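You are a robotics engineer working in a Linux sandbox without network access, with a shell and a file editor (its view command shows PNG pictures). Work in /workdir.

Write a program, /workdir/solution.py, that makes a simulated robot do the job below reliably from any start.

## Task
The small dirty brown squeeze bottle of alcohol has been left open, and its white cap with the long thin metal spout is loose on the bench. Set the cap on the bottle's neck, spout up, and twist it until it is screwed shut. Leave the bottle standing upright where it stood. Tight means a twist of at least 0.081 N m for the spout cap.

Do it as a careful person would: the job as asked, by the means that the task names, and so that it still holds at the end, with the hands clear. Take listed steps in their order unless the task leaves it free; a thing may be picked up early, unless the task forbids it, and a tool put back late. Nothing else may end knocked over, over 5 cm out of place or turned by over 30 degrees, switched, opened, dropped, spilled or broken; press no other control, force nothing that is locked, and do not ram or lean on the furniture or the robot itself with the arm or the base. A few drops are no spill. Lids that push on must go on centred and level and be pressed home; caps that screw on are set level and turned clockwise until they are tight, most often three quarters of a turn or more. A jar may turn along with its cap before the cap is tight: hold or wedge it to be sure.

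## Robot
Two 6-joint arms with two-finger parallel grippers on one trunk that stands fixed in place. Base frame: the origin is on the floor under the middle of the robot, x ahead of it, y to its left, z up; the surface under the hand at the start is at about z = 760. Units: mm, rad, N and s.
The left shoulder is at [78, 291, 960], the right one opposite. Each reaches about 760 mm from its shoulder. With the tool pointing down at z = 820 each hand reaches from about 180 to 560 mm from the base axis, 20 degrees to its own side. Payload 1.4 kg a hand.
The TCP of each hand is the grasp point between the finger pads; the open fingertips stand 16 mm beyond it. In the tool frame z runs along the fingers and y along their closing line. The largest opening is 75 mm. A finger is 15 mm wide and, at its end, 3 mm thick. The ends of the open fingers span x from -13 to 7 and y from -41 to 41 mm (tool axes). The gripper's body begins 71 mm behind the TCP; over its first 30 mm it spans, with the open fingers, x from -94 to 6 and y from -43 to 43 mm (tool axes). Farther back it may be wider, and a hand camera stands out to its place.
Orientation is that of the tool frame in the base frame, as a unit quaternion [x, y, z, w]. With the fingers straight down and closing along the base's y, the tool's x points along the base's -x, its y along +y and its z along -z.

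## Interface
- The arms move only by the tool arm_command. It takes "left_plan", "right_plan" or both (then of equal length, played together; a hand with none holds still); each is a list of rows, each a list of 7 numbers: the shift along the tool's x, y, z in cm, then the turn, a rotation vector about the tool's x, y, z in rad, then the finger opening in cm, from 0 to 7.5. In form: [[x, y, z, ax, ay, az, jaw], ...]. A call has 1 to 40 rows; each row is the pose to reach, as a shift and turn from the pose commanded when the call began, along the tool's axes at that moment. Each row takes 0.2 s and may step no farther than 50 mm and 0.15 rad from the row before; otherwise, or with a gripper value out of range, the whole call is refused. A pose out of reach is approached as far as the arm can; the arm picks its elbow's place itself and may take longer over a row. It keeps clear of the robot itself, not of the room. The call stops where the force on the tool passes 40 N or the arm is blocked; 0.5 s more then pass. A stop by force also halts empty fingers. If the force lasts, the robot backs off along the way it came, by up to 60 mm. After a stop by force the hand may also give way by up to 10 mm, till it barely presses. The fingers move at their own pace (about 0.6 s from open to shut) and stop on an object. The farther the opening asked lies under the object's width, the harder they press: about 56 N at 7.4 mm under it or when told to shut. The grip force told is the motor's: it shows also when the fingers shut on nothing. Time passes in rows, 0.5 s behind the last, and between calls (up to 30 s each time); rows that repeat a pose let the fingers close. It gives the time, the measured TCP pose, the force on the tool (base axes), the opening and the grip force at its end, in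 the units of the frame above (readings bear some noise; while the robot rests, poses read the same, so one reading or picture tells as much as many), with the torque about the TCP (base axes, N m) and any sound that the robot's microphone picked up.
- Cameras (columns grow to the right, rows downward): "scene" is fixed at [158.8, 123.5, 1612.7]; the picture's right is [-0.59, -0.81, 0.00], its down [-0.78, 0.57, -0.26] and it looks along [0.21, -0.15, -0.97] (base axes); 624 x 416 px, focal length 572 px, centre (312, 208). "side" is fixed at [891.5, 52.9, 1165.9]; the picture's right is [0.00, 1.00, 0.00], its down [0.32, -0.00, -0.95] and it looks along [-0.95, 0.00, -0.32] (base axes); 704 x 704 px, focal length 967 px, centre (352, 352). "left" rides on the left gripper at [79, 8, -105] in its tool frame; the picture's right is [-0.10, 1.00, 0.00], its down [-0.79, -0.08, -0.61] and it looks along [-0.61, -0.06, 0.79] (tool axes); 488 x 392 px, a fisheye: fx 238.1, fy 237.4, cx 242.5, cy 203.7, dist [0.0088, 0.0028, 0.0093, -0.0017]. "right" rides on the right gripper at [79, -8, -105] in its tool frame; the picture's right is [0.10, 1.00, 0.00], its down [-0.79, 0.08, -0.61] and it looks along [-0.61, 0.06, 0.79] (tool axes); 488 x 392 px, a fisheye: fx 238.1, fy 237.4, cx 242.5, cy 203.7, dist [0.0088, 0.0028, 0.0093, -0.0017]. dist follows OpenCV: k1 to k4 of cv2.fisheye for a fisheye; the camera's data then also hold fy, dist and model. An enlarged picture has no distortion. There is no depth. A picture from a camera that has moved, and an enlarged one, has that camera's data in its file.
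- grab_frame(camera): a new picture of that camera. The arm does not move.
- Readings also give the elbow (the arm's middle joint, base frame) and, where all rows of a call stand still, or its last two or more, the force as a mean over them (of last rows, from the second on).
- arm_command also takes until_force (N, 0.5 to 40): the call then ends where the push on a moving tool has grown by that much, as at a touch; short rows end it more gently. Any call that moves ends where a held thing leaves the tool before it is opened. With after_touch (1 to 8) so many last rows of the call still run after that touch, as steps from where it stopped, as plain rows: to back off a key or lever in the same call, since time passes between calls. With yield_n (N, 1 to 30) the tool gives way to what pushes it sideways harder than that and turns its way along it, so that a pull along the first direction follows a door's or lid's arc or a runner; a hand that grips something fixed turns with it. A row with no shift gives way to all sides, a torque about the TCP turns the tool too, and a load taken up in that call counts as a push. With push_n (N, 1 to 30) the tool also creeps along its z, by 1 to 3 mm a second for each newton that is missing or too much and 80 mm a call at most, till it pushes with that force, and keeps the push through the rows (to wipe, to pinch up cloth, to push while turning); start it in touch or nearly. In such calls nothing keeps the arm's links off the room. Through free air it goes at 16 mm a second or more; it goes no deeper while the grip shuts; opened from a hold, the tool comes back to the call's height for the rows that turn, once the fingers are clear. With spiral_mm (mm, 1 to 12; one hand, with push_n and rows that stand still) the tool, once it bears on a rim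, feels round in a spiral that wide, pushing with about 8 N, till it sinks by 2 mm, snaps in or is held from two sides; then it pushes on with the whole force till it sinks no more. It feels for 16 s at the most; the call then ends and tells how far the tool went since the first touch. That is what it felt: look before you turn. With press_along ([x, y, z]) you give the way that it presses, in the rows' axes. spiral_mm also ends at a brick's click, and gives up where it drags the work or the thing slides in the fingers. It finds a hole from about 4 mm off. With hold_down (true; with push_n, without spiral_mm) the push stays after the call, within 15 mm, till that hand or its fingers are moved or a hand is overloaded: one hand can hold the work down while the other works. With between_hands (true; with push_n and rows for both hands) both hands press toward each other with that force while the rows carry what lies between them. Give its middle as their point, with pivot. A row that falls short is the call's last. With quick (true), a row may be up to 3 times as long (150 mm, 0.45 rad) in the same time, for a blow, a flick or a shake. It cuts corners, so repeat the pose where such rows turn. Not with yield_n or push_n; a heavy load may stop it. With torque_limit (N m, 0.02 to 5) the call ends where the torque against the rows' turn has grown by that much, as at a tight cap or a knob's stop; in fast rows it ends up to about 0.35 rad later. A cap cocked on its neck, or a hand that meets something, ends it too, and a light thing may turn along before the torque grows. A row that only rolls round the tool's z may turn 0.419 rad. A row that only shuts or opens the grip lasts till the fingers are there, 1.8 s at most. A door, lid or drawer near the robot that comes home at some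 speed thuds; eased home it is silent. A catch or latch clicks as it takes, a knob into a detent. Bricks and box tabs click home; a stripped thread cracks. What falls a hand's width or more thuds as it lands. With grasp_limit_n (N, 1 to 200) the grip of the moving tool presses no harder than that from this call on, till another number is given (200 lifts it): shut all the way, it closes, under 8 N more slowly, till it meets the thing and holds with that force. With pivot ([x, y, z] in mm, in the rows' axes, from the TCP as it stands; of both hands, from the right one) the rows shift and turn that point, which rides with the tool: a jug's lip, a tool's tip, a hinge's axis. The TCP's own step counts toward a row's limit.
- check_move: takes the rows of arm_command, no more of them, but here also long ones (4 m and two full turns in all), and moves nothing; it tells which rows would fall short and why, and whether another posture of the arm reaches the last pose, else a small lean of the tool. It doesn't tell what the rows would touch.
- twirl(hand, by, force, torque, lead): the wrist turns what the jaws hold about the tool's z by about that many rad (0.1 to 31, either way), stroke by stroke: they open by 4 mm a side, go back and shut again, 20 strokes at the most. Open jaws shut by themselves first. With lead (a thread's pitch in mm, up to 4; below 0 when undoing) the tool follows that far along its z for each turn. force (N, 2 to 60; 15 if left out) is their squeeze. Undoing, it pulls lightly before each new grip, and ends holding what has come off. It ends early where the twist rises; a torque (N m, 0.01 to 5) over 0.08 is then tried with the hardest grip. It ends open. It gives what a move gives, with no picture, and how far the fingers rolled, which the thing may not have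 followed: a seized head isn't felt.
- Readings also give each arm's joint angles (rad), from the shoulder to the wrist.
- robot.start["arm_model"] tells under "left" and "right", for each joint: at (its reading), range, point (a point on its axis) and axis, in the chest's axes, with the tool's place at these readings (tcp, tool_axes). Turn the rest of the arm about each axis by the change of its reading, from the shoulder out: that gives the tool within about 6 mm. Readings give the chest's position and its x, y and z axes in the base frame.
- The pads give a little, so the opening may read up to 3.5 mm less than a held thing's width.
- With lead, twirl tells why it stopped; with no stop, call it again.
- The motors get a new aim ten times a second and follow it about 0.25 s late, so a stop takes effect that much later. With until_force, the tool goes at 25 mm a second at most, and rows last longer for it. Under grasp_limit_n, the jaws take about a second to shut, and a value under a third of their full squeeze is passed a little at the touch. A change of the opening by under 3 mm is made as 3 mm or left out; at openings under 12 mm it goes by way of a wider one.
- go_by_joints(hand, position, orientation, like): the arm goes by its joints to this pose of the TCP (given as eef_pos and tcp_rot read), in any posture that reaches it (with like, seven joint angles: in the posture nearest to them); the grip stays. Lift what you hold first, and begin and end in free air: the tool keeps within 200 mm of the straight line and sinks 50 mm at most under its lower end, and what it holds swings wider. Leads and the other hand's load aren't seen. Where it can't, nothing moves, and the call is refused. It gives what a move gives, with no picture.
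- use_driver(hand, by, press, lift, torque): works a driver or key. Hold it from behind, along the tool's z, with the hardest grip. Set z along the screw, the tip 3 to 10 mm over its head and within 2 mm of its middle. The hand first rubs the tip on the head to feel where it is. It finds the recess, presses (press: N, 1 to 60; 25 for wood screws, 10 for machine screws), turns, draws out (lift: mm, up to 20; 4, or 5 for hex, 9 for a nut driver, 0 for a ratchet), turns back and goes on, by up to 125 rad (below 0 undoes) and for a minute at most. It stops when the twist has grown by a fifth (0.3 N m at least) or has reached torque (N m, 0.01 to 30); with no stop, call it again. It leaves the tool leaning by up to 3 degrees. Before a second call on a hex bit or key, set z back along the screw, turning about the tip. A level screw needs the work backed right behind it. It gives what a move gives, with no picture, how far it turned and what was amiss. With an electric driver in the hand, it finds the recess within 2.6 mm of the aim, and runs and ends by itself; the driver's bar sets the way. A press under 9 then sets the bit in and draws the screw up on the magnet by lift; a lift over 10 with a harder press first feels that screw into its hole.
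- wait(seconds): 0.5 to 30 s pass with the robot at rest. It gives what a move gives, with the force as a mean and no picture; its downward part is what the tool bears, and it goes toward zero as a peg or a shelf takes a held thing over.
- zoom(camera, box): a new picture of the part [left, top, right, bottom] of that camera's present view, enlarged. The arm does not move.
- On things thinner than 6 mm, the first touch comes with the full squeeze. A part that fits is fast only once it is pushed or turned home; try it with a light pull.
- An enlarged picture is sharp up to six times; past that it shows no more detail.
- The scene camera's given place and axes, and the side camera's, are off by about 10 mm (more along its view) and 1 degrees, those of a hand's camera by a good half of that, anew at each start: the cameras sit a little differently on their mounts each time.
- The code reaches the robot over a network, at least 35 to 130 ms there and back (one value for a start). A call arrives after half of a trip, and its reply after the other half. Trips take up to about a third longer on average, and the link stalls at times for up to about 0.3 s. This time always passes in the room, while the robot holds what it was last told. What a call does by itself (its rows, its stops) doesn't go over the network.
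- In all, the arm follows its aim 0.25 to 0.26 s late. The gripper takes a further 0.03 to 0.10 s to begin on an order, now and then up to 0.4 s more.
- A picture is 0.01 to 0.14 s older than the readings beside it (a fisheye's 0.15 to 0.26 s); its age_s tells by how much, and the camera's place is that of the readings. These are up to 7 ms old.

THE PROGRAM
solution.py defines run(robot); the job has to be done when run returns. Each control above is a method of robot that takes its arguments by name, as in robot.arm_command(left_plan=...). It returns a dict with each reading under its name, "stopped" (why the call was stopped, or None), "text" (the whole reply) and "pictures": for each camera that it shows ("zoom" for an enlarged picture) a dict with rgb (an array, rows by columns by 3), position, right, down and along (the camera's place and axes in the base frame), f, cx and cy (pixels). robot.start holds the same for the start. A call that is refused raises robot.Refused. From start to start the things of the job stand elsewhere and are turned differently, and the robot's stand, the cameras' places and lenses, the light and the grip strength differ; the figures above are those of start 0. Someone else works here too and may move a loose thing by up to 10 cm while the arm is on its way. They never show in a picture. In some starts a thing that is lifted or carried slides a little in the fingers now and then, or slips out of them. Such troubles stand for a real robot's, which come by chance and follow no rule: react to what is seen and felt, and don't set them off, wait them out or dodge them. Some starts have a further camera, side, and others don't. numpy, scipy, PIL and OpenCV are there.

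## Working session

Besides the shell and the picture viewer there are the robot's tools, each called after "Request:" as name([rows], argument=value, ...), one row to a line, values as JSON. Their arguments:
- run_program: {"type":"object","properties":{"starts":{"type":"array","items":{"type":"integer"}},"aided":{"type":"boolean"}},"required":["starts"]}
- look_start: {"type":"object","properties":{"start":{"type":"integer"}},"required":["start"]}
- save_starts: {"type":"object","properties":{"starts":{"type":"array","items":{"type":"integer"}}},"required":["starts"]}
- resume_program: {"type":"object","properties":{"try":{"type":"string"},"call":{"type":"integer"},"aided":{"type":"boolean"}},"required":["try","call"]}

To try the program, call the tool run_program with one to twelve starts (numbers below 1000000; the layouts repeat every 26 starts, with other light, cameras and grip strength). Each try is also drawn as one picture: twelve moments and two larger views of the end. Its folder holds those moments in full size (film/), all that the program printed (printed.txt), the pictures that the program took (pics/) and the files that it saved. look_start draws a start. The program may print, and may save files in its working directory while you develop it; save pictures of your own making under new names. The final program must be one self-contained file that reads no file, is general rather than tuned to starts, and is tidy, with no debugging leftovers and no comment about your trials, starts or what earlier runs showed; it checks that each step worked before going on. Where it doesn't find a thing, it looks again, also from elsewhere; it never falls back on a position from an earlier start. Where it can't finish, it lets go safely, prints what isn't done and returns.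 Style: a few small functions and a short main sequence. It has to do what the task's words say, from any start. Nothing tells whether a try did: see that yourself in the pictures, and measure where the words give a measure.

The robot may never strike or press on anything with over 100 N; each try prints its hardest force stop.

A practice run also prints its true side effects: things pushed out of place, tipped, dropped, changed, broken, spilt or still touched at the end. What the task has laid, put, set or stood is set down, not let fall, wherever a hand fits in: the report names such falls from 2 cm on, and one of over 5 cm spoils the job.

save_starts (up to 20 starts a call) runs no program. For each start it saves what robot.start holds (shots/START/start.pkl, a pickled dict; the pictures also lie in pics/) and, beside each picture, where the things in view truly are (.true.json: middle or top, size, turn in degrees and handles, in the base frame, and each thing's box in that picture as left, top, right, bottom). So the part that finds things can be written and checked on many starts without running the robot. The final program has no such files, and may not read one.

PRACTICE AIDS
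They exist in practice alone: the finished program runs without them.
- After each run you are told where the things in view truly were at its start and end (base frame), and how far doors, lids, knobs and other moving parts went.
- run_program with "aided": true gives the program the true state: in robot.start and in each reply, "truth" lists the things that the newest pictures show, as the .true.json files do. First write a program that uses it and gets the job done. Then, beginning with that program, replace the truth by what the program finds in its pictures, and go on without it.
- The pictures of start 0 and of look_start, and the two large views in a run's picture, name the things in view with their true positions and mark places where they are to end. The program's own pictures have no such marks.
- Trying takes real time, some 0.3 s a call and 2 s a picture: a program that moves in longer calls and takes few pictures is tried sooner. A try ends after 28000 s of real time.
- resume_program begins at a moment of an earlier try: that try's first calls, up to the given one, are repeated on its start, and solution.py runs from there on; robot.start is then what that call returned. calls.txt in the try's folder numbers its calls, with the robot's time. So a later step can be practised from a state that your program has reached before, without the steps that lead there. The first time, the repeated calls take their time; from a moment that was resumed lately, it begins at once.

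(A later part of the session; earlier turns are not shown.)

```bash
cd /workdir && wc -l prog.py && cat prog.py
```

```text
717 prog.py
"""Screws the spout cap onto the squeeze bottle.

The left hand takes the cap. The right hand brings the bottle to where both wrists have room and
holds it there while the left one sets the cap on and twists it tight, then puts it back.
The arms' readings are coarse, so each hand finds its true pose from the grain of the bench.
Units are mm, N and degrees; places are in the base frame as the scene camera sees it.
"""
from contextlib import suppress

import cv2
import numpy as np
from scipy.optimize import least_squares
from scipy.spatial.transform import Rotation as Rot

BENCH = 760.0
UP = np.array([0.0, 0.0, 1.0])
SHOULDER = np.array([78.0, 291.0])
REACH = 620.0
PARKED = np.array([255.0, 340.0, 975.0])
OPEN = 75.0
SEAT = 87 * UP
TIP = np.array([-4.0, 0.0, 16.0])
LOOKOUTS = np.array([(300.0, 30.0, 940.0), (300.0, 160.0, 940.0), (350.0, 100.0, 940.0)])
ATTEMPTS = 5


class Failed(Exception):
    """A step did not work."""


def unit(vector):
    return np.asarray(vector, float) / np.linalg.norm(vector)


def sideways(vector):
    return float(np.hypot(vector[0], vector[1]))


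# ---------------------------------------------------------------- pictures

class View:
    """A picture and its camera's pose; the rotation's columns are right, down and along."""

    def __init__(self, picture, position=None, rotation=None):
        if position is None:
            position = np.array(picture["position"], float)
            rotation = Rot.from_matrix(np.column_stack([picture[k] for k in ("right", "down", "along")]))
        self.picture, self.rgb = picture, picture["rgb"]
        self.position, self.rotation = position, rotation
        self.focal = np.array([picture["f"], picture.get("fy", picture["f"])])
        self.centre = np.array([picture["cx"], picture["cy"]]) - 0.5

    def project(self, points):
        d = (np.asarray(points, float) - self.position) @ self.rotation.as_matrix()
        if self.picture.get("model") != "fisheye":
            return self.centre + self.focal * d[..., :2] / np.maximum(d[..., 2:], 1e-3)
        radius = np.maximum(np.hypot(d[..., 0], d[..., 1]), 1e-9)
        angle = np.arctan2(radius, d[..., 2])
        bent = angle * np.polyval([*self.picture["dist"][::-1], 1], angle ** 2)
        return self.centre + self.focal * d[..., :2] * (bent / radius)[..., None]

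    def sample(self, points):
        pixels = self.project(points).astype(np.float32)
        return cv2.remap(self.rgb, pixels[..., 0], pixels[..., 1], cv2.INTER_LINEAR)


def grain(rgb):
    """The fine pattern of the bare wood in a top view of the bench, and the mask of that wood."""
    image = rgb.astype(np.float32) + 1
    r, g, b = cv2.split(np.log(cv2.GaussianBlur(image, (0, 0), 1.5)))
    wood = rgb.min(2) > 0
    middle = wood & (np.abs(np.linspace(-1, 1, rgb.shape[1])) < 0.33)
    for quality, margin in ((r - b, 0.38), (r - g, 0.19), (r, 1.4)):
        wood &= quality > np.percentile(quality[middle], 80) - margin
    wood = cv2.morphologyEx(wood.astype(np.uint8), cv2.MORPH_CLOSE, np.ones((5, 5), np.uint8))
    wood = cv2.erode(wood, np.ones((7, 7), np.uint8)).astype(np.float32)
    light = np.log(image.mean(2)) * wood
    fine, coarse = (cv2.GaussianBlur(light, (0, 0), s) / (cv2.GaussianBlur(wood, (0, 0), s) + 1e-4)
                    for s in (1.2, 6))
    return np.clip(fine - coarse, -0.15, 0.15) * wood, wood


class BenchMap:
    """The bench top from above, made from the scene camera's picture."""
    CELL, PATCH = 0.75, 22

    def __init__(self, scene):
        x, y = np.meshgrid(np.arange(200, 700, self.CELL), np.arange(-450, 300, self.CELL))
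        self.points = np.dstack([x, y, np.full_like(x, BENCH)])
        self.grain, self.wood = grain(scene.sample(self.points))

    def matches(self, view, reach):
        """Pairs of bench points: where the view puts a patch of grain, and where the map has it."""
        seen, wood = grain(view.sample(self.points))
        ray = self.points - view.position
        wood *= (ray ** 2).sum(2) < -3 * ray[..., 2] * view.focal[0]
        half, wide, pairs = self.PATCH, self.PATCH + reach, []
        for i in range(wide, seen.shape[0] - wide, half):
            for j in range(wide, seen.shape[1] - wide, half):
                patch = np.s_[i - half:i + half + 1, j - half:j + half + 1]
                if wood[patch].mean() < 0.8 or self.wood[patch].mean() < 0.5:
                    continue
                around = self.grain[i - wide:i + wide + 1, j - wide:j + wide + 1]
                score = cv2.matchTemplate(around, seen[patch], cv2.TM_CCOEFF_NORMED)
                _, best, _, (u, v) = cv2.minMaxLoc(score)
                if best > 0.5 and 0 < u < 2 * reach and 0 < v < 2 * reach:
                    before, peak, after = np.array([score[v, u - 1:u + 2], score[v - 1:v + 2, u]]).T
                    shift = np.array([u, v]) - reach + 0.5 * (before - after) / (before - 2 * peak + after - 1e-9)
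                    pairs.append((self.points[i, j], self.points[i, j] + [*shift * self.CELL, 0]))
        return np.array(pairs).reshape(-1, 2, 3)

    def locate(self, view):
        """The view with the camera pose that lays its grain on the map's, or None."""
        for reach in (100, 8, 4):
            pairs = self.matches(view, reach)
            if reach > 8 and len(pairs) >= 12:
                agree = cv2.findHomography(pairs[:, 0, :2], pairs[:, 1, :2], cv2.RANSAC, 2.0)[1]
                pairs = pairs[agree.ravel() > 0]
            if len(pairs) < 12:
                return None

            def misfit(change):
                eye = view.position + change[:3]
                rays = Rot.from_rotvec(change[3:]).apply(pairs[:, 0] - view.position)
                return (eye + rays * (BENCH - eye[2]) / rays[:, 2:] - pairs[:, 1])[:, :2].ravel()

            change = least_squares(misfit, np.zeros(6), loss="soft_l1" if reach > 8 else "cauchy",
                                   f_scale=0.3, x_scale=[1, 1, 1, 0.005, 0.005, 0.005]).x
            view = View(view.picture, view.position + change[:3], Rot.from_rotvec(change[3:]) * view.rotation)
        return view


class Turned:
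    """An upright round thing: its profile as (radius, height) from the foot up, and its sharp corners."""

    def __init__(self, name, profile, sharp=()):
        self.name, self.profile, self.sharp = name, np.array(profile, float), sharp
        self.top = self.profile[-1, 1] * UP

    def outline(self, eye, step=1.2):
        """Points and tangents on the outline that an eye sees, with the foot at the origin."""
        profile, edges = self.profile, np.diff(self.profile, axis=0)
        normals = edges[:, ::-1] * [1, -1]
        distance, bearing = sideways(eye), np.arctan2(eye[1], eye[0])

        def at(radius, height, angle):
            return np.stack(np.broadcast_arrays(radius * np.cos(angle), radius * np.sin(angle), height), -1)

        def facing(k, angle):
            return (normals[k, 0] * (distance * np.cos(angle - bearing) - profile[k, 0])
                    + normals[k, 1] * (eye[2] - profile[k, 1]) > 0)

        points, tangents = [], []
        for k, ((radius, height), edge, normal) in enumerate(zip(profile, edges, normals)):
            cosine = (normal[0] * radius - normal[1] * (eye[2] - height)) / (normal[0] * distance + 1e-9)
            if abs(cosine) < 1:
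                count = max(1, int(np.hypot(*edge) / step / 4))
                r, z = (profile[k] + np.outer((np.arange(count) + 0.5) / count, edge)).T
                for angle in (bearing - np.arccos(cosine), bearing + np.arccos(cosine)):
                    points.append(at(r, z, angle))
                    tangents.append(at(r + edge[0], z + edge[1], angle) - points[-1])
            if k and edges[k - 1] @ normal > 0:
                angle = np.arange(0, 2 * np.pi, step / radius / (2 if k in self.sharp else 1))
                seen = np.logical_or if k in self.sharp else np.logical_xor
                angle = angle[seen(facing(k - 1, angle), facing(k, angle))]
                points.append(at(radius, height, angle))
                tangents.append(at(1, 0, angle + np.pi / 2))
        return np.vstack(points), np.vstack(tangents)


class Fingertips:
    """The open fingers as their own camera sees them, in the tool frame."""
    top = 16 * UP
    corners = np.array([(-15.5, 37.5, 4), (-4.6, 37.5, 16), (6, 37.5, 16), (6, 40.4, 16),
                        (6.5, 41.4, 8), (6.5, 43.6, -4)])

    def outline(self, eye):
        points = np.linspace(self.corners[:-1], self.corners[1:], 21)[1::2].reshape(-1, 3)
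        tangents = np.tile(np.diff(self.corners, axis=0), (10, 1))
        return tuple(np.vstack([half, half * [1, -1, 1]]) for half in (points, tangents))


BODY = [(0, 0), (16, 0), (17.3, 2.5), (17.3, 64), (16.6, 69), (14.8, 73), (11.8, 76.3)]
BOTTLE = Turned("bottle", BODY + [(7.95, 78.3), (7.95, 84), (0, 84)], sharp=(8,))
CAPPED_BOTTLE = Turned("bottle", BODY + [(10.7, 77), (10.7, 84), (8.9, 87.2), (0, 87.2)])
CAP = Turned("cap", [(0, 0), (9.75, 0), (9.75, 1.2), (8.9, 2.2), (0, 2.2)])
RAISED_CAP = Turned("cap", [(0, -9), (10.1, -9), (10.7, -8), (10.7, -1), (9.75, 1.2), (8.9, 2.2), (0, 2.2)])


def edge_scores(view, shape, foot, shifts, width):
    """For each shift of the shape, how well its outline lies on edges of that width (0 to 1)."""
    points, tangents = shape.outline(view.position - foot)
    points = points + foot
    along = view.project(points + 0.01 * tangents) - view.project(points)
    pixels = max(1.0, width * view.focal[0] / np.linalg.norm(view.position - foot))
    across = pixels * along[:, ::-1] * [1, -1] / np.linalg.norm(along, axis=1)[:, None]
    image = np.log(cv2.GaussianBlur(view.rgb.astype(np.float32), (0, 0), 0.5 * pixels) + 12)
    seen = view.project(points + shifts[:, None])
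    one, other = (cv2.remap(image, (seen + side).astype(np.float32), None, cv2.INTER_LINEAR,
                            borderMode=cv2.BORDER_REPLICATE) for side in (across, -across))
    contrast = np.linalg.norm(one - other, axis=2)
    return (contrast / (contrast + 0.3)).mean(1)


def fit(view, shape, foot, reach, depth=0.0):
    """The shape's foot, within reach sideways and depth along the line of sight, and its score."""
    sight, gone = unit(foot + shape.top - view.position), 0.0
    for wide, deep in ((reach, depth), (max(reach / 4, 2.5), depth), (1.6, depth), (0.6, depth / 3), (0.2, depth / 9)):
        flat = np.linspace(-wide, wide, 17)
        steps = np.unique(np.clip(gone + np.linspace(-deep, deep, 9), -depth, depth)) - gone
        x, y, t = (grid.ravel() for grid in np.meshgrid(flat, flat, steps))
        shifts = np.column_stack([x, y, 0 * x]) + np.outer(t, sight)
        scores = edge_scores(view, shape, foot, shifts, max(wide / 7, 0.15))
        foot, gone = foot + shifts[scores.argmax()], gone + t[scores.argmax()]
    return foot, scores.max()


def share(mask, radius):
    """The share of each cell's surroundings that the mask covers."""
    kernel = cv2.getStructuringElement(cv2.MORPH_ELLIPSE, (2 * radius + 1,) * 2).astype(np.float32)
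    return cv2.filter2D(mask.astype(np.float32), -1, kernel / kernel.sum())


def find(view, shape, shoulder):
    """The foot of the cap or the bottle within reach, told by its colour on bare wood and its outline, or None."""
    x, y = np.meshgrid(np.arange(250, 650, 1.5), np.arange(-380, 260, 1.5))
    feet = np.dstack([x, y, np.full_like(x, BENCH)])
    rgb = view.sample(feet + 0.6 * shape.top)
    colour = np.log(rgb.astype(np.float32) + 8)
    r, g, b = cv2.split(colour - np.median(colour[grain(rgb)[1] > 0], axis=0))
    pale, tint = b - r, np.abs(g - (r + b) / 2)
    wood = (np.abs(pale) < 0.14) & (tint < 0.06) & (r > -0.9)
    white = (pale > 0.3) & (tint < 0.1) & (r > -0.1)
    brown = (pale > 0.12) & (pale < 0.45) & (tint < 0.06) & (np.abs(r + 0.5) < 0.6)
    if shape is CAP:
        best, alike = 0.19, share(white, 6) * share(wood, 16)
    else:
        best, alike = 0.11, share(brown | white if shape is CAPPED_BOTTLE else brown, 10) * share(wood, 27)
    alike = cv2.GaussianBlur(alike, (0, 0), 1.5)
    peaks = (alike == cv2.dilate(alike, np.ones((21, 21)))) & (alike > best)
    peaks &= np.hypot(x - shoulder[0], y - shoulder[1]) < REACH
    found = None
    for foot, likeness in zip(feet[peaks], alike[peaks]):
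        foot, score = fit(view, shape, foot, 14)
        if score ** 2 * likeness > best:
            best, found = score ** 2 * likeness, foot
    return found


# ---------------------------------------------------------------- the robot

def tool(yaw, lean):
    """Fingers down with the gripper's body toward yaw, leaning back so that the body goes down."""
    return Rot.from_euler("ZY", [yaw, 180 + lean], degrees=True)


class Rig:
    """The robot, its newest readings, the map of the bench and how far the job has got."""

    def __init__(self, robot):
        self.robot, self.readings, self.map = robot, robot.start, None
        self.left, self.right = Capper(self, "left", 1), Holder(self, "right", -1)
        self.home = self.spot = self.aside = self.seat = None
        self.capped = self.tight = False

    def bottle(self):
        return CAPPED_BOTTLE if self.capped else BOTTLE

    def grab(self, camera):
        return self.robot.grab_frame(camera=camera)["pictures"][camera]

    def zoom(self, camera, pixel, half):
        size = np.array(self.robot.start["pictures"][camera]["rgb"].shape[1::-1])
        middle = np.clip(pixel, half, size - half)
        box = [int(edge) for edge in (*(middle - half), *(middle + half))]
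        return self.robot.zoom(camera=camera, box=box)["pictures"]["zoom"]


class Hand:
    """One arm. Its poses are the readings, put right by the last look at the bench."""

    def __init__(self, rig, name, side):
        self.rig, self.name, self.side = rig, name, side
        self.shoulder = SHOULDER * [1, side]
        self.jaw, self.load, self.ground = OPEN, None, BENCH
        self.offset, self.twist = np.zeros(3), Rot.identity()
        camera = View(rig.robot.start["pictures"][name])
        self.mount = self.given_mount = self.in_tool(camera.position), self.pose()[1].inv() * camera.rotation

    def reading(self, what):
        return np.array(self.rig.readings[f"{self.name}_{what}"])

    def pose(self):
        return self.reading("eef_pos") + self.offset, self.twist * Rot.from_quat(self.reading("tcp_rot"))

    def place_of(self, point):
        """Where a point that rides with the tool is."""
        position, rotation = self.pose()
        return position + rotation.apply(point)

    def in_tool(self, place):
        position, rotation = self.pose()
        return rotation.inv().apply(place - position)

    def pose_over(self, foot, height):
        """The pose that has the hand's working point on a thing's axis, that high over its foot."""
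        x, y = foot[:2] - self.shoulder
        rotation = tool(np.degrees(np.arctan2(y, x)) + self.yaw, self.lean)
        return foot + height * UP - rotation.apply(self.point), rotation
< truncated lines 312-332 >
... camera does not make out its fingertips and the bench")

    def look(self):
        """Puts the pose right by the grain that the hand's camera sees; gives that view, or None."""
        view = self.rig.map.locate(self.view(self.rig.grab(self.name)))
        if view is not None:
            rotation = view.rotation * self.mount[1].inv()
            self.offset = view.position - rotation.apply(self.mount[0]) - self.reading("eef_pos")
            self.twist = rotation * Rot.from_quat(self.reading("tcp_rot")).inv()
        return view

    def measure(self, shape, foot, reach=6, depth=8):
        """The foot of a shape that should be about there, from a close picture."""
        view = self.view(self.zoom(foot + 0.7 * shape.top, 55 if shape.name == "cap" else 80))
        fits = [fit(view, shape, foot, wide, depth) for wide in (reach, reach / 2)]
        foot, score = max(fits, key=lambda found: found[1])
        if score < 0.35:
            raise Failed(f"the {shape.name} is not where it was expected")
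        return foot

    def play(self, rows, **options):
        """Runs rows of (shift, turn) in base axes; gives the reason for a harmless stop, if any."""
        to_tool = self.pose()[1].inv()
        plan = [[*map(float, to_tool.apply(shift) / 10), *map(float, to_tool.apply(turn)), self.jaw / 10]
                for shift, turn in rows]
        self.rig.readings = self.rig.robot.arm_command(**{f"{self.name}_plan": plan}, **options)
        stopped = self.rig.readings["stopped"] or ""
        if stopped and "torque" not in stopped and "held thing" not in stopped:
            raise Failed(f"the {self.name} hand was stopped: {stopped}")
        return stopped

    def move(self, shift, turn=np.zeros(3), step=30):
        count = int(np.clip(np.ceil(max(np.linalg.norm(shift) / step, np.linalg.norm(turn) / 0.12)), 1, 40))
        self.play([(shift * k / count, turn * k / count) for k in range(1, count + 1)])
        self.check_hold()

    def error(self, position, rotation):
        now, turned = self.pose()
        return position - now, (rotation * turned.inv()).as_rotvec()

    def go(self, position, rotation, step=30):
        self.move(*self.error(position, rotation), step)

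    def settle(self, position, rotation, near=1.0, level=2.0):
        """Takes up what the soft joints leave of a move."""
        for _ in range(10):
            shift, turn = self.error(position, rotation)
            if sideways(shift) < near and abs(shift[2]) < level and np.linalg.norm(turn) < 0.02:
                return
            self.move(0.8 * shift, 0.8 * turn, step=10)
        if np.linalg.norm(self.error(position, rotation)[0]) > 2 * level:
            raise Failed(f"the {self.name} hand does not get to its place")

    def rise(self, height):
        """Goes straight up till the fingertips are that high over the bench."""
        for _ in range(3):
            missing = BENCH + height - self.place_of(TIP)[2]
            if missing <= 0:
                return
            self.move((missing + 12) * UP, step=15)
        raise Failed(f"the {self.name} hand does not get clear")

    def park(self):
        self.go(PARKED * [1, self.side, 1], tool(90 * self.side, 0))

    def go_to_lookout(self, lookout):
        self.go(lookout * [1, self.side, 1], tool(0, 0))

    def open(self, jaw):
        self.jaw, self.load = jaw, None
        self.play([(np.zeros(3), np.zeros(3))] * 2)

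    def grip(self, force, jaw=0.0):
        """Shuts the fingers with that force, no farther than jaw, and tells their opening."""
        self.jaw = jaw
        self.play([(np.zeros(3), np.zeros(3))] * 7, grasp_limit_n=force)
        return self.reading("finger_gap")

    def take(self, foot):
        self.open(self.narrow)
        self.shut()
        self.load, self.ground = self.in_tool(foot), foot[2]
        self.check_hold()

    def check_hold(self):
        """Shuts the fingers again where the grip has gone slack, and fails if the load is gone."""
        if self.load is not None and not self.holds():
            self.shut()
            if not self.holds():
                self.load = None
                raise Failed(f"the {self.name} hand has lost its hold")

    def twist_about(self, axis, angle, rows, sink, **options):
        """Swings the tool about the upright line through a place; anticlockwise is positive."""
        arm = self.pose()[0] - axis
        parts = np.outer(np.arange(1, rows + 1) / rows, UP)
        return self.play([(Rot.from_rotvec(turn).apply(arm) - arm - sink * part, turn)
                          for part, turn in zip(parts, np.radians(angle) * parts)], **options)

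    def pose_with_load(self, place):
        rotation = self.pose_over(place, 0)[1]
        return place - rotation.apply(self.load), rotation

    def carry(self, place):
        """Carries the load there in short stretches: up first, then across, down last."""
        position, rotation = self.pose_with_load(place)
        over = np.maximum(position[2], self.pose()[0][2]) * UP + position * [1, 1, 0]
        self.move((self.error(over, rotation)[0][2] + 6) * UP, step=8)
        for _ in range(20):
            shift, turn = self.error(over, rotation)
            if sideways(shift) < 5:
                if over[2] - position[2] > 10:
                    self.go(position, rotation, step=8)
                return
            part = min(1.0, 40 / sideways(shift))
            self.move(shift * [part, part, 0.7], part * turn, step=7)
        raise Failed(f"the {self.name} hand does not get to its place")

    def lower(self, place, press):
        """Steers the load straight down on a place, then bears on it till the joints give by press mm.

        Gives the strain: the part of the way that was asked for and not made."""
        asked = self.pose()[0]
        for _ in range(60):
            shift = place - self.place_of(self.load)
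            press -= 2 * (shift[2] > -2.5)
            if press < 0 or self.pose()[0][2] - asked[2] > 24:
                break
            step = shift * [0.7, 0.7, 0] - 2 * UP
            self.move(step)
            asked = asked + step
        return asked - self.pose()[0]


class Capper(Hand):
    """The hand for the cap. It works with the lowest corner of its fingers."""
    yaw, lean, point = 110, 25, TIP
    heights, spread, narrow = (110, 60, 14), 30, 16

    def shut(self):
        self.grip(30)

    def holds(self):
        return 1.5 < self.reading("finger_gap") < 9 and self.reading("grip_force") > 10


class Holder(Hand):
    """The hand for the bottle. It shuts only a little under the bottle's width, so as not to squeeze it."""
    yaw, lean, point = -112, 48, np.array([3.3, 0.0, 3.7])
    heights, spread, narrow = (165, 105, 53), OPEN, 45

    def shut(self):
        if self.grip(14, jaw=32) < 32.6:
            self.grip(10, jaw=28)

    def holds(self):
        return self.reading("finger_gap") < 38 and self.reading("grip_force") > 3


# ---------------------------------------------------------------- the steps

def sight(hand, shape):
    """Where a thing stands, as the scene camera shows it or else the hand's own from a few places."""
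    for lookout in (None, *LOOKOUTS):
        if lookout is None:
            view = View(hand.rig.grab("scene"))
        else:
            hand.go_to_lookout(lookout)
            view = hand.look()
        foot = None if view is None else find(view, shape, hand.shoulder)
        if foot is not None:
            return foot
    raise Failed(f"the {shape.name} is nowhere to be seen")


def close_in(hand, shape, foot):
    """Measures a thing that stands between the open fingers, centres them and takes it."""
    hand.look()
    foot = hand.measure(shape, foot, reach=10)
    hand.settle(*hand.pose_over(foot, hand.heights[-1]))
    hand.take(foot)
    return foot


def pick_up(hand, shape, foot):
    """Comes down on a standing thing, measuring it anew on the way, and takes it. Gives its foot."""
    for height in hand.heights[:-1]:
        hand.go(*hand.pose_over(foot, height))
        if hand.look() is None:
            raise Failed(f"the {hand.name} camera does not know the bench")
        foot = hand.measure(shape, foot, reach=12)
        hand.jaw = hand.spread
    hand.settle(*hand.pose_over(foot, hand.heights[-1]))
    return close_in(hand, shape, foot)


def release(hand, place):
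    """Stands the load down on a place below it, eases off and opens the fingers. Gives its foot."""
    foot = np.array([*place[:2], hand.ground])
    hand.look()
    strain = hand.lower(foot, press=6)
    hand.move(-0.7 * strain, step=4)
    hand.open(hand.spread)
    return foot


def set_down(hand, place):
    """Carries the load there just clear of the bench and lets it stand. Gives its foot."""
    hand.carry(np.array([*place[:2], hand.ground + 10]))
    return release(hand, place)


def take_anew(hand, shape):
    """Lets the load right itself on the bench and takes it again."""
    close_in(hand, shape, release(hand, hand.place_of(hand.load)))


def withdraw(hand):
    hand.rise(150)
    hand.jaw = OPEN
    hand.park()


def survey(rig):
    """Maps the bench with the hands out of the way, and lets each hand find its true pose."""
    withdraw(rig.left)
    withdraw(rig.right)
    rig.map = BenchMap(View(rig.grab("scene")))
    for hand in (rig.left, rig.right):
        hand.calibrate()
        hand.park()


def take_cap(rig):
    """Takes the cap and holds it beside the spot for the work, which is near where it stood."""
    cap = pick_up(rig.left, CAP, sight(rig.left, CAP))
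    if rig.spot is None:
        x, y, _ = rig.right.offset
        rig.spot = np.array([np.clip(cap[0] + 25, x + 385, x + 415), y + 60, cap[2]])
        rig.aside = rig.spot + [-10, 100, 0]
    rig.left.carry(rig.aside + 12 * UP)


def take_bottle(rig):
    foot = pick_up(rig.right, rig.bottle(), sight(rig.right, rig.bottle()))
    if rig.home is None:
        rig.home = foot


def steady_bottle(rig):
    """Stands the bottle on the spot, holds it down there and measures the cap's seat on its neck."""
    right = rig.right
    close_in(right, rig.bottle(), set_down(right, rig.spot))
    right.move(-8 * UP, step=2)
    right.look()
    rig.seat = right.measure(rig.bottle(), right.place_of(right.load)) + SEAT


def start_thread(left, right, neck):
    """Lowers the cap on the neck, steered by the holding hand's camera, and twists it a little.

    Tells whether it then holds against a light pull."""
    for height in (18, 8):
        left.lower(right.place_of(neck) + height * UP, press=0)
        left.load = left.in_tool(right.measure(RAISED_CAP, left.place_of(left.load)))
    left.lower(right.place_of(neck), press=10)
    left.twist_about(left.place_of(left.load), -30, 6, sink=4)
    apart = left.pose()[0] - right.pose()[0]
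    left.move(32 * UP, step=4)
    return (left.pose()[0] - right.pose()[0] - apart)[2] < 6


def seat_cap(rig):
    """Brings the cap over the neck and sets it on till it catches on the thread."""
    left, right = rig.left, rig.right
    neck = right.in_tool(rig.seat)
    for _ in range(4):
        left.carry(right.place_of(neck) + 30 * UP)
        left.go(*left.pose_with_load(right.place_of(neck) + 30 * UP))
        left.look()
        left.load = left.in_tool(left.measure(RAISED_CAP, left.place_of(left.load), depth=20))
        if start_thread(left, right, neck):
            rig.capped, left.load = True, None
            left.move(-22 * UP, step=4)
            return
        left.twist_about(left.place_of(left.load), 30, 6, sink=0)
    raise Failed("the cap did not catch on the thread")


def return_to_cap(hand, seat):
    """Brings the empty fingers down round the spout of a cap that is on already."""
    hand.go(*hand.pose_over(seat, 63))
    hand.look()
    hand.settle(*hand.pose_over(seat, 14))


def grip_rim(hand, foot):
    """Takes the cap by its rim; gives its foot."""
    foot, height = hand.measure(RAISED_CAP, foot), -4
    for _ in range(3):
        hand.settle(*hand.pose_over(foot, height), near=1.5, level=1.5)
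        gap = hand.grip(42)
        if 16 < gap < 21.5:
            return foot
        height += -2 if gap < 12 else 2
        hand.open(32)
    raise Failed("the fingers do not get the cap's rim")


def tighten(rig, strokes, angle, torque):
    """Twists the cap clockwise, stroke by stroke. Tells whether two strokes in a row met that torque."""
    hand, stops = rig.left, 0
    for _ in range(strokes):
        rig.seat = grip_rim(hand, rig.seat)
        stopped = hand.twist_about(rig.seat, -angle, 14, sink=3, torque_limit=torque)
        hand.open(32)
        hand.go(*hand.pose_over(rig.seat, -4))
        if stopped:
            rig.right.move(-5 * UP, step=2)
        stops = stops + ("torque" in stopped) if stopped else 0
        if stops == 2:
            return True
    return False


def screw_cap(rig):
    """Twists the cap till it meets more than the twist asked for, then snugs it home.

    The snugging ends at twice that twist, or once the bottle has been turning along for a while."""
    rig.left.open(32)
    if not tighten(rig, strokes=25, angle=30, torque=0.1):
        raise Failed("the cap did not come tight")
    tighten(rig, strokes=6, angle=18, torque=0.2)
    rig.tight = True
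    rig.left.open(40)
    withdraw(rig.left)


def put_back(rig):
    """Stands the bottle where it stood."""
    set_down(rig.right, rig.home)
    withdraw(rig.right)
    if sideways(sight(rig.right, CAPPED_BOTTLE) - rig.home) > 20:
        raise Failed("the bottle is not where it stood")


def let_go(rig):
    """Stands down what the hands hold, the bottle where it stood, and takes them clear."""
    for hand, place in ((rig.left, rig.aside), (rig.right, rig.home)):
        with suppress(Failed, rig.robot.Refused):
            if hand.load is not None:
                set_down(hand, place)
        with suppress(Failed, rig.robot.Refused):
            hand.open(max(hand.jaw, hand.spread))
            withdraw(hand)


def work(rig):
    """Does what is left of the job."""
    survey(rig)
    if not rig.capped:
        take_cap(rig)
    take_bottle(rig)
    if not rig.tight:
        steady_bottle(rig)
        if rig.capped:
            return_to_cap(rig.left, rig.seat)
        else:
            seat_cap(rig)
        screw_cap(rig)
        take_anew(rig.right, CAPPED_BOTTLE)
    put_back(rig)


def run(robot):
    rig = Rig(robot)
    for _ in range(ATTEMPTS):
        try:
            work(rig)
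            print("Done: the cap is screwed tight and the bottle stands where it stood.")
            return
        except (Failed, robot.Refused) as trouble:
            print(f"Trouble: {trouble}.")
            let_go(rig)
    if rig.tight:
        print("Not done: the cap is tight, but the bottle is not seen standing where it stood.")
    else:
        print("Not done: the cap is", "on but not tight." if rig.capped else "not on the bottle.")
```

```bash
cd /workdir && ls && ls dev && cat dev/wrap.py
```

```text
ang.py
ang2.py
dev
ev.py
fb.py
fb2.py
fe.py
fe2.py
fe3.py
gr.py
grip.py
ik2.py
ik3.py
jumps.py
mont.py
notes.py
panel.py
pics
prog.py
refit.py
rf.py
runs
sd.py
sheet.py
shots
slips.py
solution.py
start0
strokes.py
t1.py
t10.py
t11.py
t12.py
t13.py
t14.py
t15.py
t16.py
t17.py
t18.py
t19.py
t2.py
t20.py
t21.py
t22.py
t23.py
t24.py
t25.py
t26.py
t3.py
t4.py
t5.py
t6.py
t7.py
t8.py
t9.py
tab.py
tc.py
tl.py
v
wander.py
zv.py
aid.py
base.py
e1.py
e10.py
e11.py
e2.py
e3.py
e4.py
e5.py
e6.py
e7.py
e8.py
e9.py
exp_slide.py
exp_tq.py
hand.py
hand2.py
kin.py
lib.py
loc.py
prog_v1.py
prog_v2.py
prog_v3.py
prog_v4.py
prog_v5_swivel.py
prog_v6.py
wrap.py


# ======================= development wrapper =======================
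import pickle as _pk, time as _time
np.set_printoptions(precision=1,suppress=True,linewidth=200)
_LOG=[]; _OUT=[]; _FITS=[]
def say(*a): _OUT.append(f'[{len(_LOG)}] '+' '.join(str(x) for x in a))
def truth():
    for n,t,k,r,_ in _LOG[::-1]:
        if 'truth' in r: return {t['name']:t for t in r['truth']}
    return {}
def tr2():
    T=truth()
    if not T: return ''
    c,b,s=T.get('spout cap'),T.get('alcohol squeeze bottle'),T.get('bottle side')
    f=lambda t:'-' if t is None else f"{int(t['centre'][0])},{int(t['centre'][1])},{t['foot_top_z'][0]:.0f} y{t['yaw']:.0f} t{t['tilt']}"
    return '| cap '+f(c)+' bot '+f(b)+(f" s{s['now']}" if s else '')
class _Proxy:
    def __init__(s,r): s._r=r; s.start=r.start; s.Refused=r.Refused
    def __getattr__(s,name):
        def call(**k):
            r=getattr(s._r,name)(**k)
            _LOG.append((name,name if name!='zoom' and name!='grab_frame' else name[0]+k['camera'],k,dict(r),None))
            x=[l[:130] for l in r['text'].split('\n') if l and name=='arm_command' and not l.startswith(('clock','left_','right_','chest','left joints','right joints','stops so far'))]
            if x: say('   !',x,tr2())
            return r
        return call
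def _trace(owner,name,fmt):
    get=owner.__getitem__ if isinstance(owner,dict) else lambda n:getattr(owner,n)
    f=get(name)
    def g(*a,**k):
        n=len(_LOG); r=f(*a,**k); m=fmt(r,len(_LOG)-n,*a,**k)
        if m: say(m)
        return r
    if isinstance(owner,dict): owner[name]=g
    else: setattr(owner,name,g)
_trace(Hand,'look',lambda r,n,h:f'look {h.name[0]} {r is not None} dp {h.offset} dq {np.degrees(h.twist.as_rotvec())}')
_trace(Hand,'settle',lambda r,n,h,p,q,**k:f'settle {h.name[0]} n={n} e={h.error(p,q)[0]}')
_trace(Hand,'grip',lambda r,n,h,f,*a,**k:f'grip {h.name[0]} {r} {h.reading("grip_force")} {tr2()}')
_trace(Hand,'lower',lambda r,n,h,pl,*a,**k:f'lower {h.name[0]} n={n} e={h.place_of(h.load)-pl} F={h.reading("contact_force")} {tr2()}')
_trace(Hand,'carry',lambda r,n,h,pl,*a,**k:f'carry {h.name[0]} n={n} e={h.place_of(h.load)-pl} {tr2()}')
_trace(Hand,'twist_about',lambda r,n,h,ax,ang,*a,**k:f'twist {"True" if "torque" in r else "Left" if r else "False"} tip {h.place_of(TIP)-ax} Tz {h.reading("torque")[2]:.2f} {tr2()}' if ang<0 and h.name=='left' else '' if h.name=='left' else f'swv {ang} {tr2()}')
_trace(Hand,'calibrate',lambda r,n,h,*a:f'mount {h.name} n={n} {h.mount[0]}')
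_f=fit
def _fit(r,n,v,sh,foot,*a,**k):
    nm=[k for k,x in globals().items() if x is sh]
    if not nm: return f'fit {type(sh).__name__} {r[0]} {r[1]:.2f}'
    _FITS.append((len(_LOG),nm[0],v.position,v.rotation.as_quat(),foot,r))
    return f'fit {nm[0]} {r[0]} d={r[0]-foot} s={r[1]:.2f} {tr2()}'
_trace(globals(),'fit',_fit)
_trace(globals(),'find',lambda r,n,v,sh,*a:f'find {sh.name} {r}')
_F=Failed.__init__
def _fi(s,*a):
    _F(s,*a); say('FAILED',*a,tr2())
Failed.__init__=_fi
for _n in ('survey','take_cap','take_bottle','steady_bottle','seat_cap','screw_cap','put_back','let_go','take_anew'):
    def _w(f,n):
        def g(*a,**k):
            say('=====',n,tr2()); return f(*a,**k)
        return g
    globals()[_n]=_w(globals()[_n],_n)
_mv=Hand.move
def _move(h,shift,*a,**k):
    r=h.rig; ap=r.left.pose()[0]-r.right.pose()[0]
    _mv(h,shift,*a,**k)
    if np.allclose(shift,32*UP): say('pull',(r.left.pose()[0]-r.right.pose()[0]-ap)[2].round(1),tr2())
Hand.move=_move
_run=run
def run(robot):
    t=_time.time()
    try: _run(_Proxy(robot))
    except Exception as e:
        import traceback; say(traceback.format_exc()); print('EXC',repr(e))
    finally:
        say('end',tr2(),f'real {_time.time()-t:.0f}')
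        open('trace.txt','w').write('\n'.join(_OUT)+'\n')
        _pk.dump((dict(robot.start),_LOG),open('log.pkl','wb')); _pk.dump(_FITS,open('fits.pkl','wb'))
```

```bash
cd /workdir && sed -n 305,340p prog.py; cat wander.py ang2.py panel.py ev.py; ls runs | tail -30
```

```text
    def pose_over(self, foot, height):
        """The pose that has the hand's working point on a thing's axis, that high over its foot."""
        x, y = foot[:2] - self.shoulder
        rotation = tool(np.degrees(np.arctan2(y, x)) + self.yaw, self.lean)
        return foot + height * UP - rotation.apply(self.point), rotation

    def view(self, picture):
        return View(picture, self.place_of(self.mount[0]), self.pose()[1] * self.mount[1])

    def zoom(self, place, half):
        pixel = self.view(self.rig.robot.start["pictures"][self.name]).project(place)
        return self.rig.zoom(self.name, pixel, half)

    def calibrate(self):
        """Finds where the camera sits on the hand, from how it sees the open fingertips."""
        best = 0.0
        for lookout in LOOKOUTS:
            self.go_to_lookout(lookout)
            view = View(self.zoom(self.place_of(Fingertips.top), 95), *self.given_mount)
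            shift, score = fit(view, Fingertips(), np.zeros(3), 14, depth=22)
            if score > best:
                best, self.mount = score, (self.given_mount[0] - shift, self.given_mount[1])
            if best > 0.66:
                break
        if best < 0.5 or self.look() is None:
            raise Failed(f"the {self.name} camera does not make out its fingertips and the bench")

    def look(self):
        """Puts the pose right by the grain that the hand's camera sees; gives that view, or None."""
        view = self.rig.map.locate(self.view(self.rig.grab(self.name)))
        if view is not None:
            rotation = view.rotation * self.mount[1].inv()
            self.offset = view.position - rotation.apply(self.mount[0]) - self.reading("eef_pos")
            self.twist = rotation * Rot.from_quat(self.reading("tcp_rot")).inv()
        return view

import pickle,sys,glob,numpy as np
from scipy.spatial.transform import Rotation as Rot
for d in sorted(sum([glob.glob(f'runs/{a}*') for a in sys.argv[1:]],[])):
    st,log=pickle.load(open(d+'/log.pkl','rb')); R=dict(st); out=[]; ref=None
    for i,(n,t,k,r,_) in enumerate(log):
        R.update(r)
        T={t['name']:t for t in r.get('truth',[])}
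        b=T.get('alcohol squeeze bottle')
        if n!='arm_command' or not b: continue
        z=Rot.from_quat(R['right_tcp_rot']).apply([0,0,1]); z[2]=0; z/=np.linalg.norm(z)
        rel=(np.array(b['centre'])-R['right_eef_pos'])@z
        if 'right_plan' in k and 'grasp_limit_n' in k and k['right_plan'][0][6]>3 and (ref is None or opened): ref=rel; out.append('|'); opened=False
        if 'right_plan' in k and k['right_plan'][0][6]>4: opened=True
        if 'torque_limit' in k: out.append(('s' if k['torque_limit']>0.15 else '')+('T' if 'torque' in (r['stopped'] or '') else '')+f'{rel-ref:.0f}')
    print(d[5:],' '.join(out))
import sys,glob,re,pickle
for d in sorted(sum([glob.glob(f'runs/{a}*') for a in sys.argv[1:]],[])):
    tr=open(d+'/trace.txt').read().split('\n')
    def rel(l):
        m=re.findall(r' y(-?\d+)',l); return int(m[0])-int(m[1]) if len(m)>1 else None
    pulls=[i for i,l in enumerate(tr) if ' pull ' in l]
    if not pulls: continue
    lo=[l for l in tr[:pulls[-1]] if 'lower l' in l][-1]
    r0=rel(lo)
    if r0 is None: continue
    tw=[(l,rel(l)) for l in tr[pulls[-1]:] if ' twist ' in l]
    print(d[5:],' '.join(('T' if 'True' in l else '')+str((r0-r)%360) for l,r in tw[7:] if r is not None),'end',(r0-rel(tr[-2]))%360 if rel(tr[-2]) is not None else None)
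import pickle,sys,glob
for d in sorted(sum([glob.glob(f'runs/{a}*') for a in sys.argv[1:]],[])):
    if not glob.glob(d+'/log.pkl'): continue
    st,log=pickle.load(open(d+'/log.pkl','rb')); R=dict(st); out=[]; last=None
    for i,(n,t,k,r,_) in enumerate(log):
        R.update(r)
        T={t['name']:t for t in r.get('truth',[])}
        s=T.get('bottle side',{}).get('now')
        ck='click' in r.get('text','')
        if ck or (s is not None and (last is None or abs(s-last)>0.35)):
            out.append(f"{i+1}:{s}/g{R['right_finger_gap']}/F{R['right_grip_force']}"+(' CLICK' if ck else '')); last=s if s is not None else last
    if len(out)>1: print(d[5:],' '.join(out))
import pickle,sys,glob,re,numpy as np
for d in sorted(sum([glob.glob(f'runs/{a}*') for a in sys.argv[1:]],[])):
    try: tr=open(d+'/trace.txt').read().split('\n')
    except Exception as e: print(d,'nolog'); continue
    pull=[l.split()[2] for l in tr if ' pull ' in l]
    tw=''.join('T' if 'twist True' in l else '.' for l in tr if ' twist ' in l)
    def rel(l):
        m=re.findall(r' y(-?\d+)',l); return int(m[0])-int(m[1]) if len(m)>1 else None
    a=[l for l in tr if '===== screw_cap' in l]; b=[l for l in tr if '===== put_back' in l]
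    tot=None
    if a and b and rel(a[0]) is not None and rel(b[-1]) is not None: tot=(rel(a[0])-rel(b[-1]))%360
    s=[float(x) for l in tr for x in re.findall(r' s(-?\d\.\d)$',l)]
    sc=[float(x) for l in tr if re.search(r'fit (CAP|RAISED_CAP|BOTTLE) ',l) and not re.search(r'760\. *\]',l) for x in re.findall(r's=(\d\.\d+)',l)]
    print(d[5:],'pull',*pull,tw,'rim turn',tot,'panel',max(s,default=None),'minscore',min(sc,default=None),tr[-2][:90])
    for l in tr:
        if ('   !' in l and 'torque grew' not in l) or 'FAILED' in l or 'Error' in l: print('     ',l[:220])
030_start35
030_start36
030_start38
030_start4
030_start41
030_start47
030_start51
030_start63
030_start67
030_start9
031_start14
031_start29
031_start33
031_start35
031_start36
031_start38
031_start4
031_start41
031_start44
031_start49
031_start63
031_start9
032_start29
032_start35
032_start38
032_start4
032_start46
032_start61
032_start63
032_start9
```

```bash
cd /workdir && python wander.py 031 032; python ang2.py 031 032; python panel.py 032; python ev.py 032
```

```text
031_start14 | | -1 0 0 0 1 -0 1 T1 T1 s2 s3 sT3 sT3 |
031_start29 | | T-0 0 0 1 1 1 1 1 T1 3 T4 T4 s6 s8 s8 s8 | | | |
031_start33 | | 1 1 0 0 1 1 1 T0 T-1 s-0 sT-1 sT-1 |
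031_start35 | | -0 -0 -0 0 1 0 0 T1 1 1 T0 s2 s1 s2 s2 |
031_start36 | | -1 -0 0 -1 -1 -0 -0 -0 T-2 T1 s1 s0 s1 s1 |
031_start38 | | -0 0 0 0 0 0 1 1 T2 T1 s4 s4 s4 s6 |
031_start4 | | -0 -0 -0 0 1 1 0 1 T2 T4 s4 s4 s4 s4 | | | |
031_start41 | | -1 -1 0 0 -0 0 0 T-0 T-0 s1 s2 s3 s2 |
031_start44 | | 1 1 2 2 2 2 2 2 T3 T2 s3 sT4 sT4 |
031_start49 | | 1 0 0 1 1 1 1 1 T1 T1 sT1 sT2 |
031_start63 | | -1 0 0 1 1 1 1 0 T1 T2 s3 s3 s3 s3 |
031_start9 | | 0 1 0 1 1 2 2 1 1 1 1 1 2 2 2 1 1 2 1 T4 | | T1 T2 s3 s3 s3 s3 |
032_start29 | | -0 0 1 1 1 2 1 2 T2 T2 s4 s7 s8 s12 s18 | | T-1 T-1 sT-1 sT-1 |
032_start35 | | 0 1 0 1 -0 -0 1 T1 T1 s3 sT4 sT4 |
032_start38 | | 0 0 -0 -0 0 1 1 1 T0 T0 sT0 sT0 |
032_start4 | | 0 0 -0 -0 -0 1 1 1 T1 T1 s2 sT2 s2 s2 sT2 s2 |
032_start46 | | T1 1 2 1 2 1 1 1 1 T1 T1 sT1 sT1 |
032_start61 | | 0 0 1 1 1 1 1 T2 T2 s3 sT5 sT5 |
032_start63 | | -0 -0 0 -0 -0 -0 0 -0 T2 T-0 s2 s2 sT3 sT5 |
032_start9 | | 0 1 1 1 0 1 1 1 T1 T1 s3 sT4 sT4 |
031_start14 T260 T263 271 270 T270 T270 end 270
031_start29 246 T260 270 T269 T270 272 271 272 271 end 271
031_start33 T260 T262 271 T270 T270 end 270
031_start35 T258 262 264 T265 267 268 268 268 end 268
031_start36 257 T260 T264 271 271 271 271 end 271
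031_start38 255 T263 T265 271 271 271 271 end 270
031_start4 255 T263 T270 271 270 270 271 end 270
031_start41 T258 T262 271 271 270 270 end 270
031_start44 258 T260 T263 270 T270 T270 end 270
031_start49 255 T261 T263 T270 T270 end 270
031_start63 253 T261 T263 268 268 268 268 end 268
031_start9 68 97 126 133 136 138 166 170 200 202 232 258 T268 T268 T269 271 271 272 272 end 270
032_start29 261 T261 T265 266 265 272 271 270 T271 T271 T271 T271 end 271
032_start35 T263 T264 271 T271 T271 end 270
032_start38 255 T262 T265 T270 T271 end 270
032_start4 256 T260 T270 271 T270 271 271 T270 271 end 270
032_start46 233 260 T262 T265 T271 T271 end 270
032_start61 T258 T262 269 T270 T271 end 270
032_start63 260 T264 T264 266 272 T272 T271 end 271
032_start9 259 T261 T263 271 T271 T271 end 270
032_start29 1:-0.0/g75.0/F0.0 55:2.1/g32.5/F7.7 73:-0.0/g74.7/F0.1 81:1.4/g33.1/F7.2 206:1.0/g33.4/F8.6 211:-0.0/g33.2/F7.7
032_start35 1:-0.0/g75.1/F0.0 55:2.3/g32.2/F8.5 73:-0.0/g75.1/F0.1 80:2.3/g32.2/F8.0 194:1.8/g32.9/F10.8 217:-0.0/g74.7/F0.0 223:1.5/g33.3/F7.9 244:-0.0/g74.7/F0.0
032_start38 1:-0.0/g74.9/F0.1 52:1.7/g33.1/F11.6 71:-0.0/g74.9/F0.0 76:1.7/g33.1/F7.8 207:-0.0/g74.9/F0.1 214:2.0/g32.7/F9.3 216:1.5/g33.1/F7.3 226:-0.0/g74.5/F0.1
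032_start4 1:-0.0/g74.9/F0.1 51:2.1/g32.5/F7.5 55:1.5/g32.9/F9.9 73:-0.0/g74.5/F0.0 79:2.8/g31.8/F9.1 109:2.8/g31.8/F8.4 CLICK 191:2.4/g32.2/F11.1 239:-0.0/g74.5/F0.1 245:2.0/g32.5/F9.4 248:0.8/g33.9/F6.3 261:1.4/g33.2/F7.0 270:-0.0/g74.9/F0.1
032_start61 1:-0.0/g74.9/F0.0 55:2.4/g32.2/F7.8 59:1.6/g32.9/F12.7 78:-0.0/g74.9/F0.0 84:2.3/g32.2/F8.4 193:1.4/g32.9/F12.7 214:-0.0/g74.9/F0.1 220:1.5/g33.2/F13.5 245:-0.0/g74.9/F0.0
032_start63 1:-0.0/g74.9/F0.0 54:2.0/g32.7/F8.3 68:-0.0/g74.6/F0.1 73:1.6/g33.0/F7.5
032_start9 1:-0.0/g75.0/F0.1 49:2.4/g32.2/F7.9 52:1.6/g32.8/F11.6 72:-0.0/g75.0/F0.1 81:2.2/g32.5/F8.1 199:1.8/g32.8/F10.3 218:-0.0/g75.0/F0.0 226:1.6/g33.3/F7.5 248:-0.0/g75.0/F0.2
032_start29 pull 2.6 .........TT.....TTTT rim turn 240 panel 2.1 minscore 0.46 [362] end | cap 461,-66,844 y84 t0 bot 461,-66,760 y108 t0 s-0.0 real 544
      [217]    ! ['stopped in row 14 (right hand): the held thing left the tool; the commanded pose is now the measured one'] | cap 403,110,849 y116 t2 bot 402,108,765 y139 t2 s-0.0
      [222] FAILED the right hand has lost its hold | cap 399,113,844 y107 t0 bot 398,113,760 y131 t0 s-0.0
      [228]    ! ['right hand out of reach, approached as far as the arm can: row 2 (row 2: joint 4 at its end (1 is at the shoulder); short by 8.0 m'] | cap 398,113,844 y107 t0 bot 398,113,760 y131 t0 s-0.0
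      [229]    ! ['right hand out of reach, approached as far as the arm can: row 14 (row 14: joint 4 at its end (1 is at the shoulder); short by 10.'] | cap 398,113,844 y107 t0 bot 398,113,760 y131 t0 s-0.0
      [361]    ! ['right hand out of reach, approached as far as the arm can: row 11 (row 11: joint 4 at its end (1 is at the shoulder); short by 9.0'] | cap 461,-66,844 y84 t0 bot 461,-66,760 y108 t0 s-0.0
032_start35 pull 2.3 ........TT.TT rim turn 240 panel 2.3 minscore 0.49 [247] end | cap 445,-101,844 y160 t0 bot 445,-101,760 y166 t0 s-0.0 real 397
032_start38 pull 2.1 .........TTTT rim turn 240 panel 2.0 minscore 0.5 [229] end | cap 422,25,844 y168 t0 bot 422,25,760 y-141 t0 s-0.0 real 350
      [216]    ! ['stopped in row 6 (right hand): the held thing left the tool; the commanded pose is now the measured one'] | cap 408,43,849 y175 t2 bot 408,40,764 y-134 t2 s1.5
032_start4 pull 2.5 .........TT.T..T. rim turn 242 panel 3.0 minscore 0.5 [274] end | cap 518,-35,844 y164 t0 bot 518,-35,760 y-9 t0 real 444
      [79]    ! ['stopped in row 3 (right hand): the held thing left the tool; the commanded pose is now the measured one'] | cap 399,169,775 y110 t1 bot 403,74,760 y16 t0 s2.8
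      [109]    ! ['heard: click'] | cap 404,74,848 y98 t1 bot 404,75,760 y15 t1 s2.8
032_start46 pull 2.0 .T........TTTT rim turn 240 panel -0.0 minscore 0.51 [250] end | cap 434,-94,844 y165 t0 bot 434,-94,760 y86 t0 s-0.0 real 386
032_start61 pull 2.8 ........TT.TT rim turn 241 panel 2.4 minscore 0.49 [248] end | cap 446,-107,844 y153 t0 bot 446,-107,760 y158 t0 s-0.0 real 387
032_start63 pull 2.1 .........TT..TT rim turn 242 panel 2.0 minscore 0.47 [247] end | cap 441,-55,844 y125 t0 bot 441,-55,760 y135 t0 real 386
032_start9 pull 2.1 .........TT.TT rim turn 240 panel 2.4 minscore 0.42 [251] end | cap 447,-101,844 y162 t0 bot 447,-101,760 y165 t0 s-0.0 real 398
```

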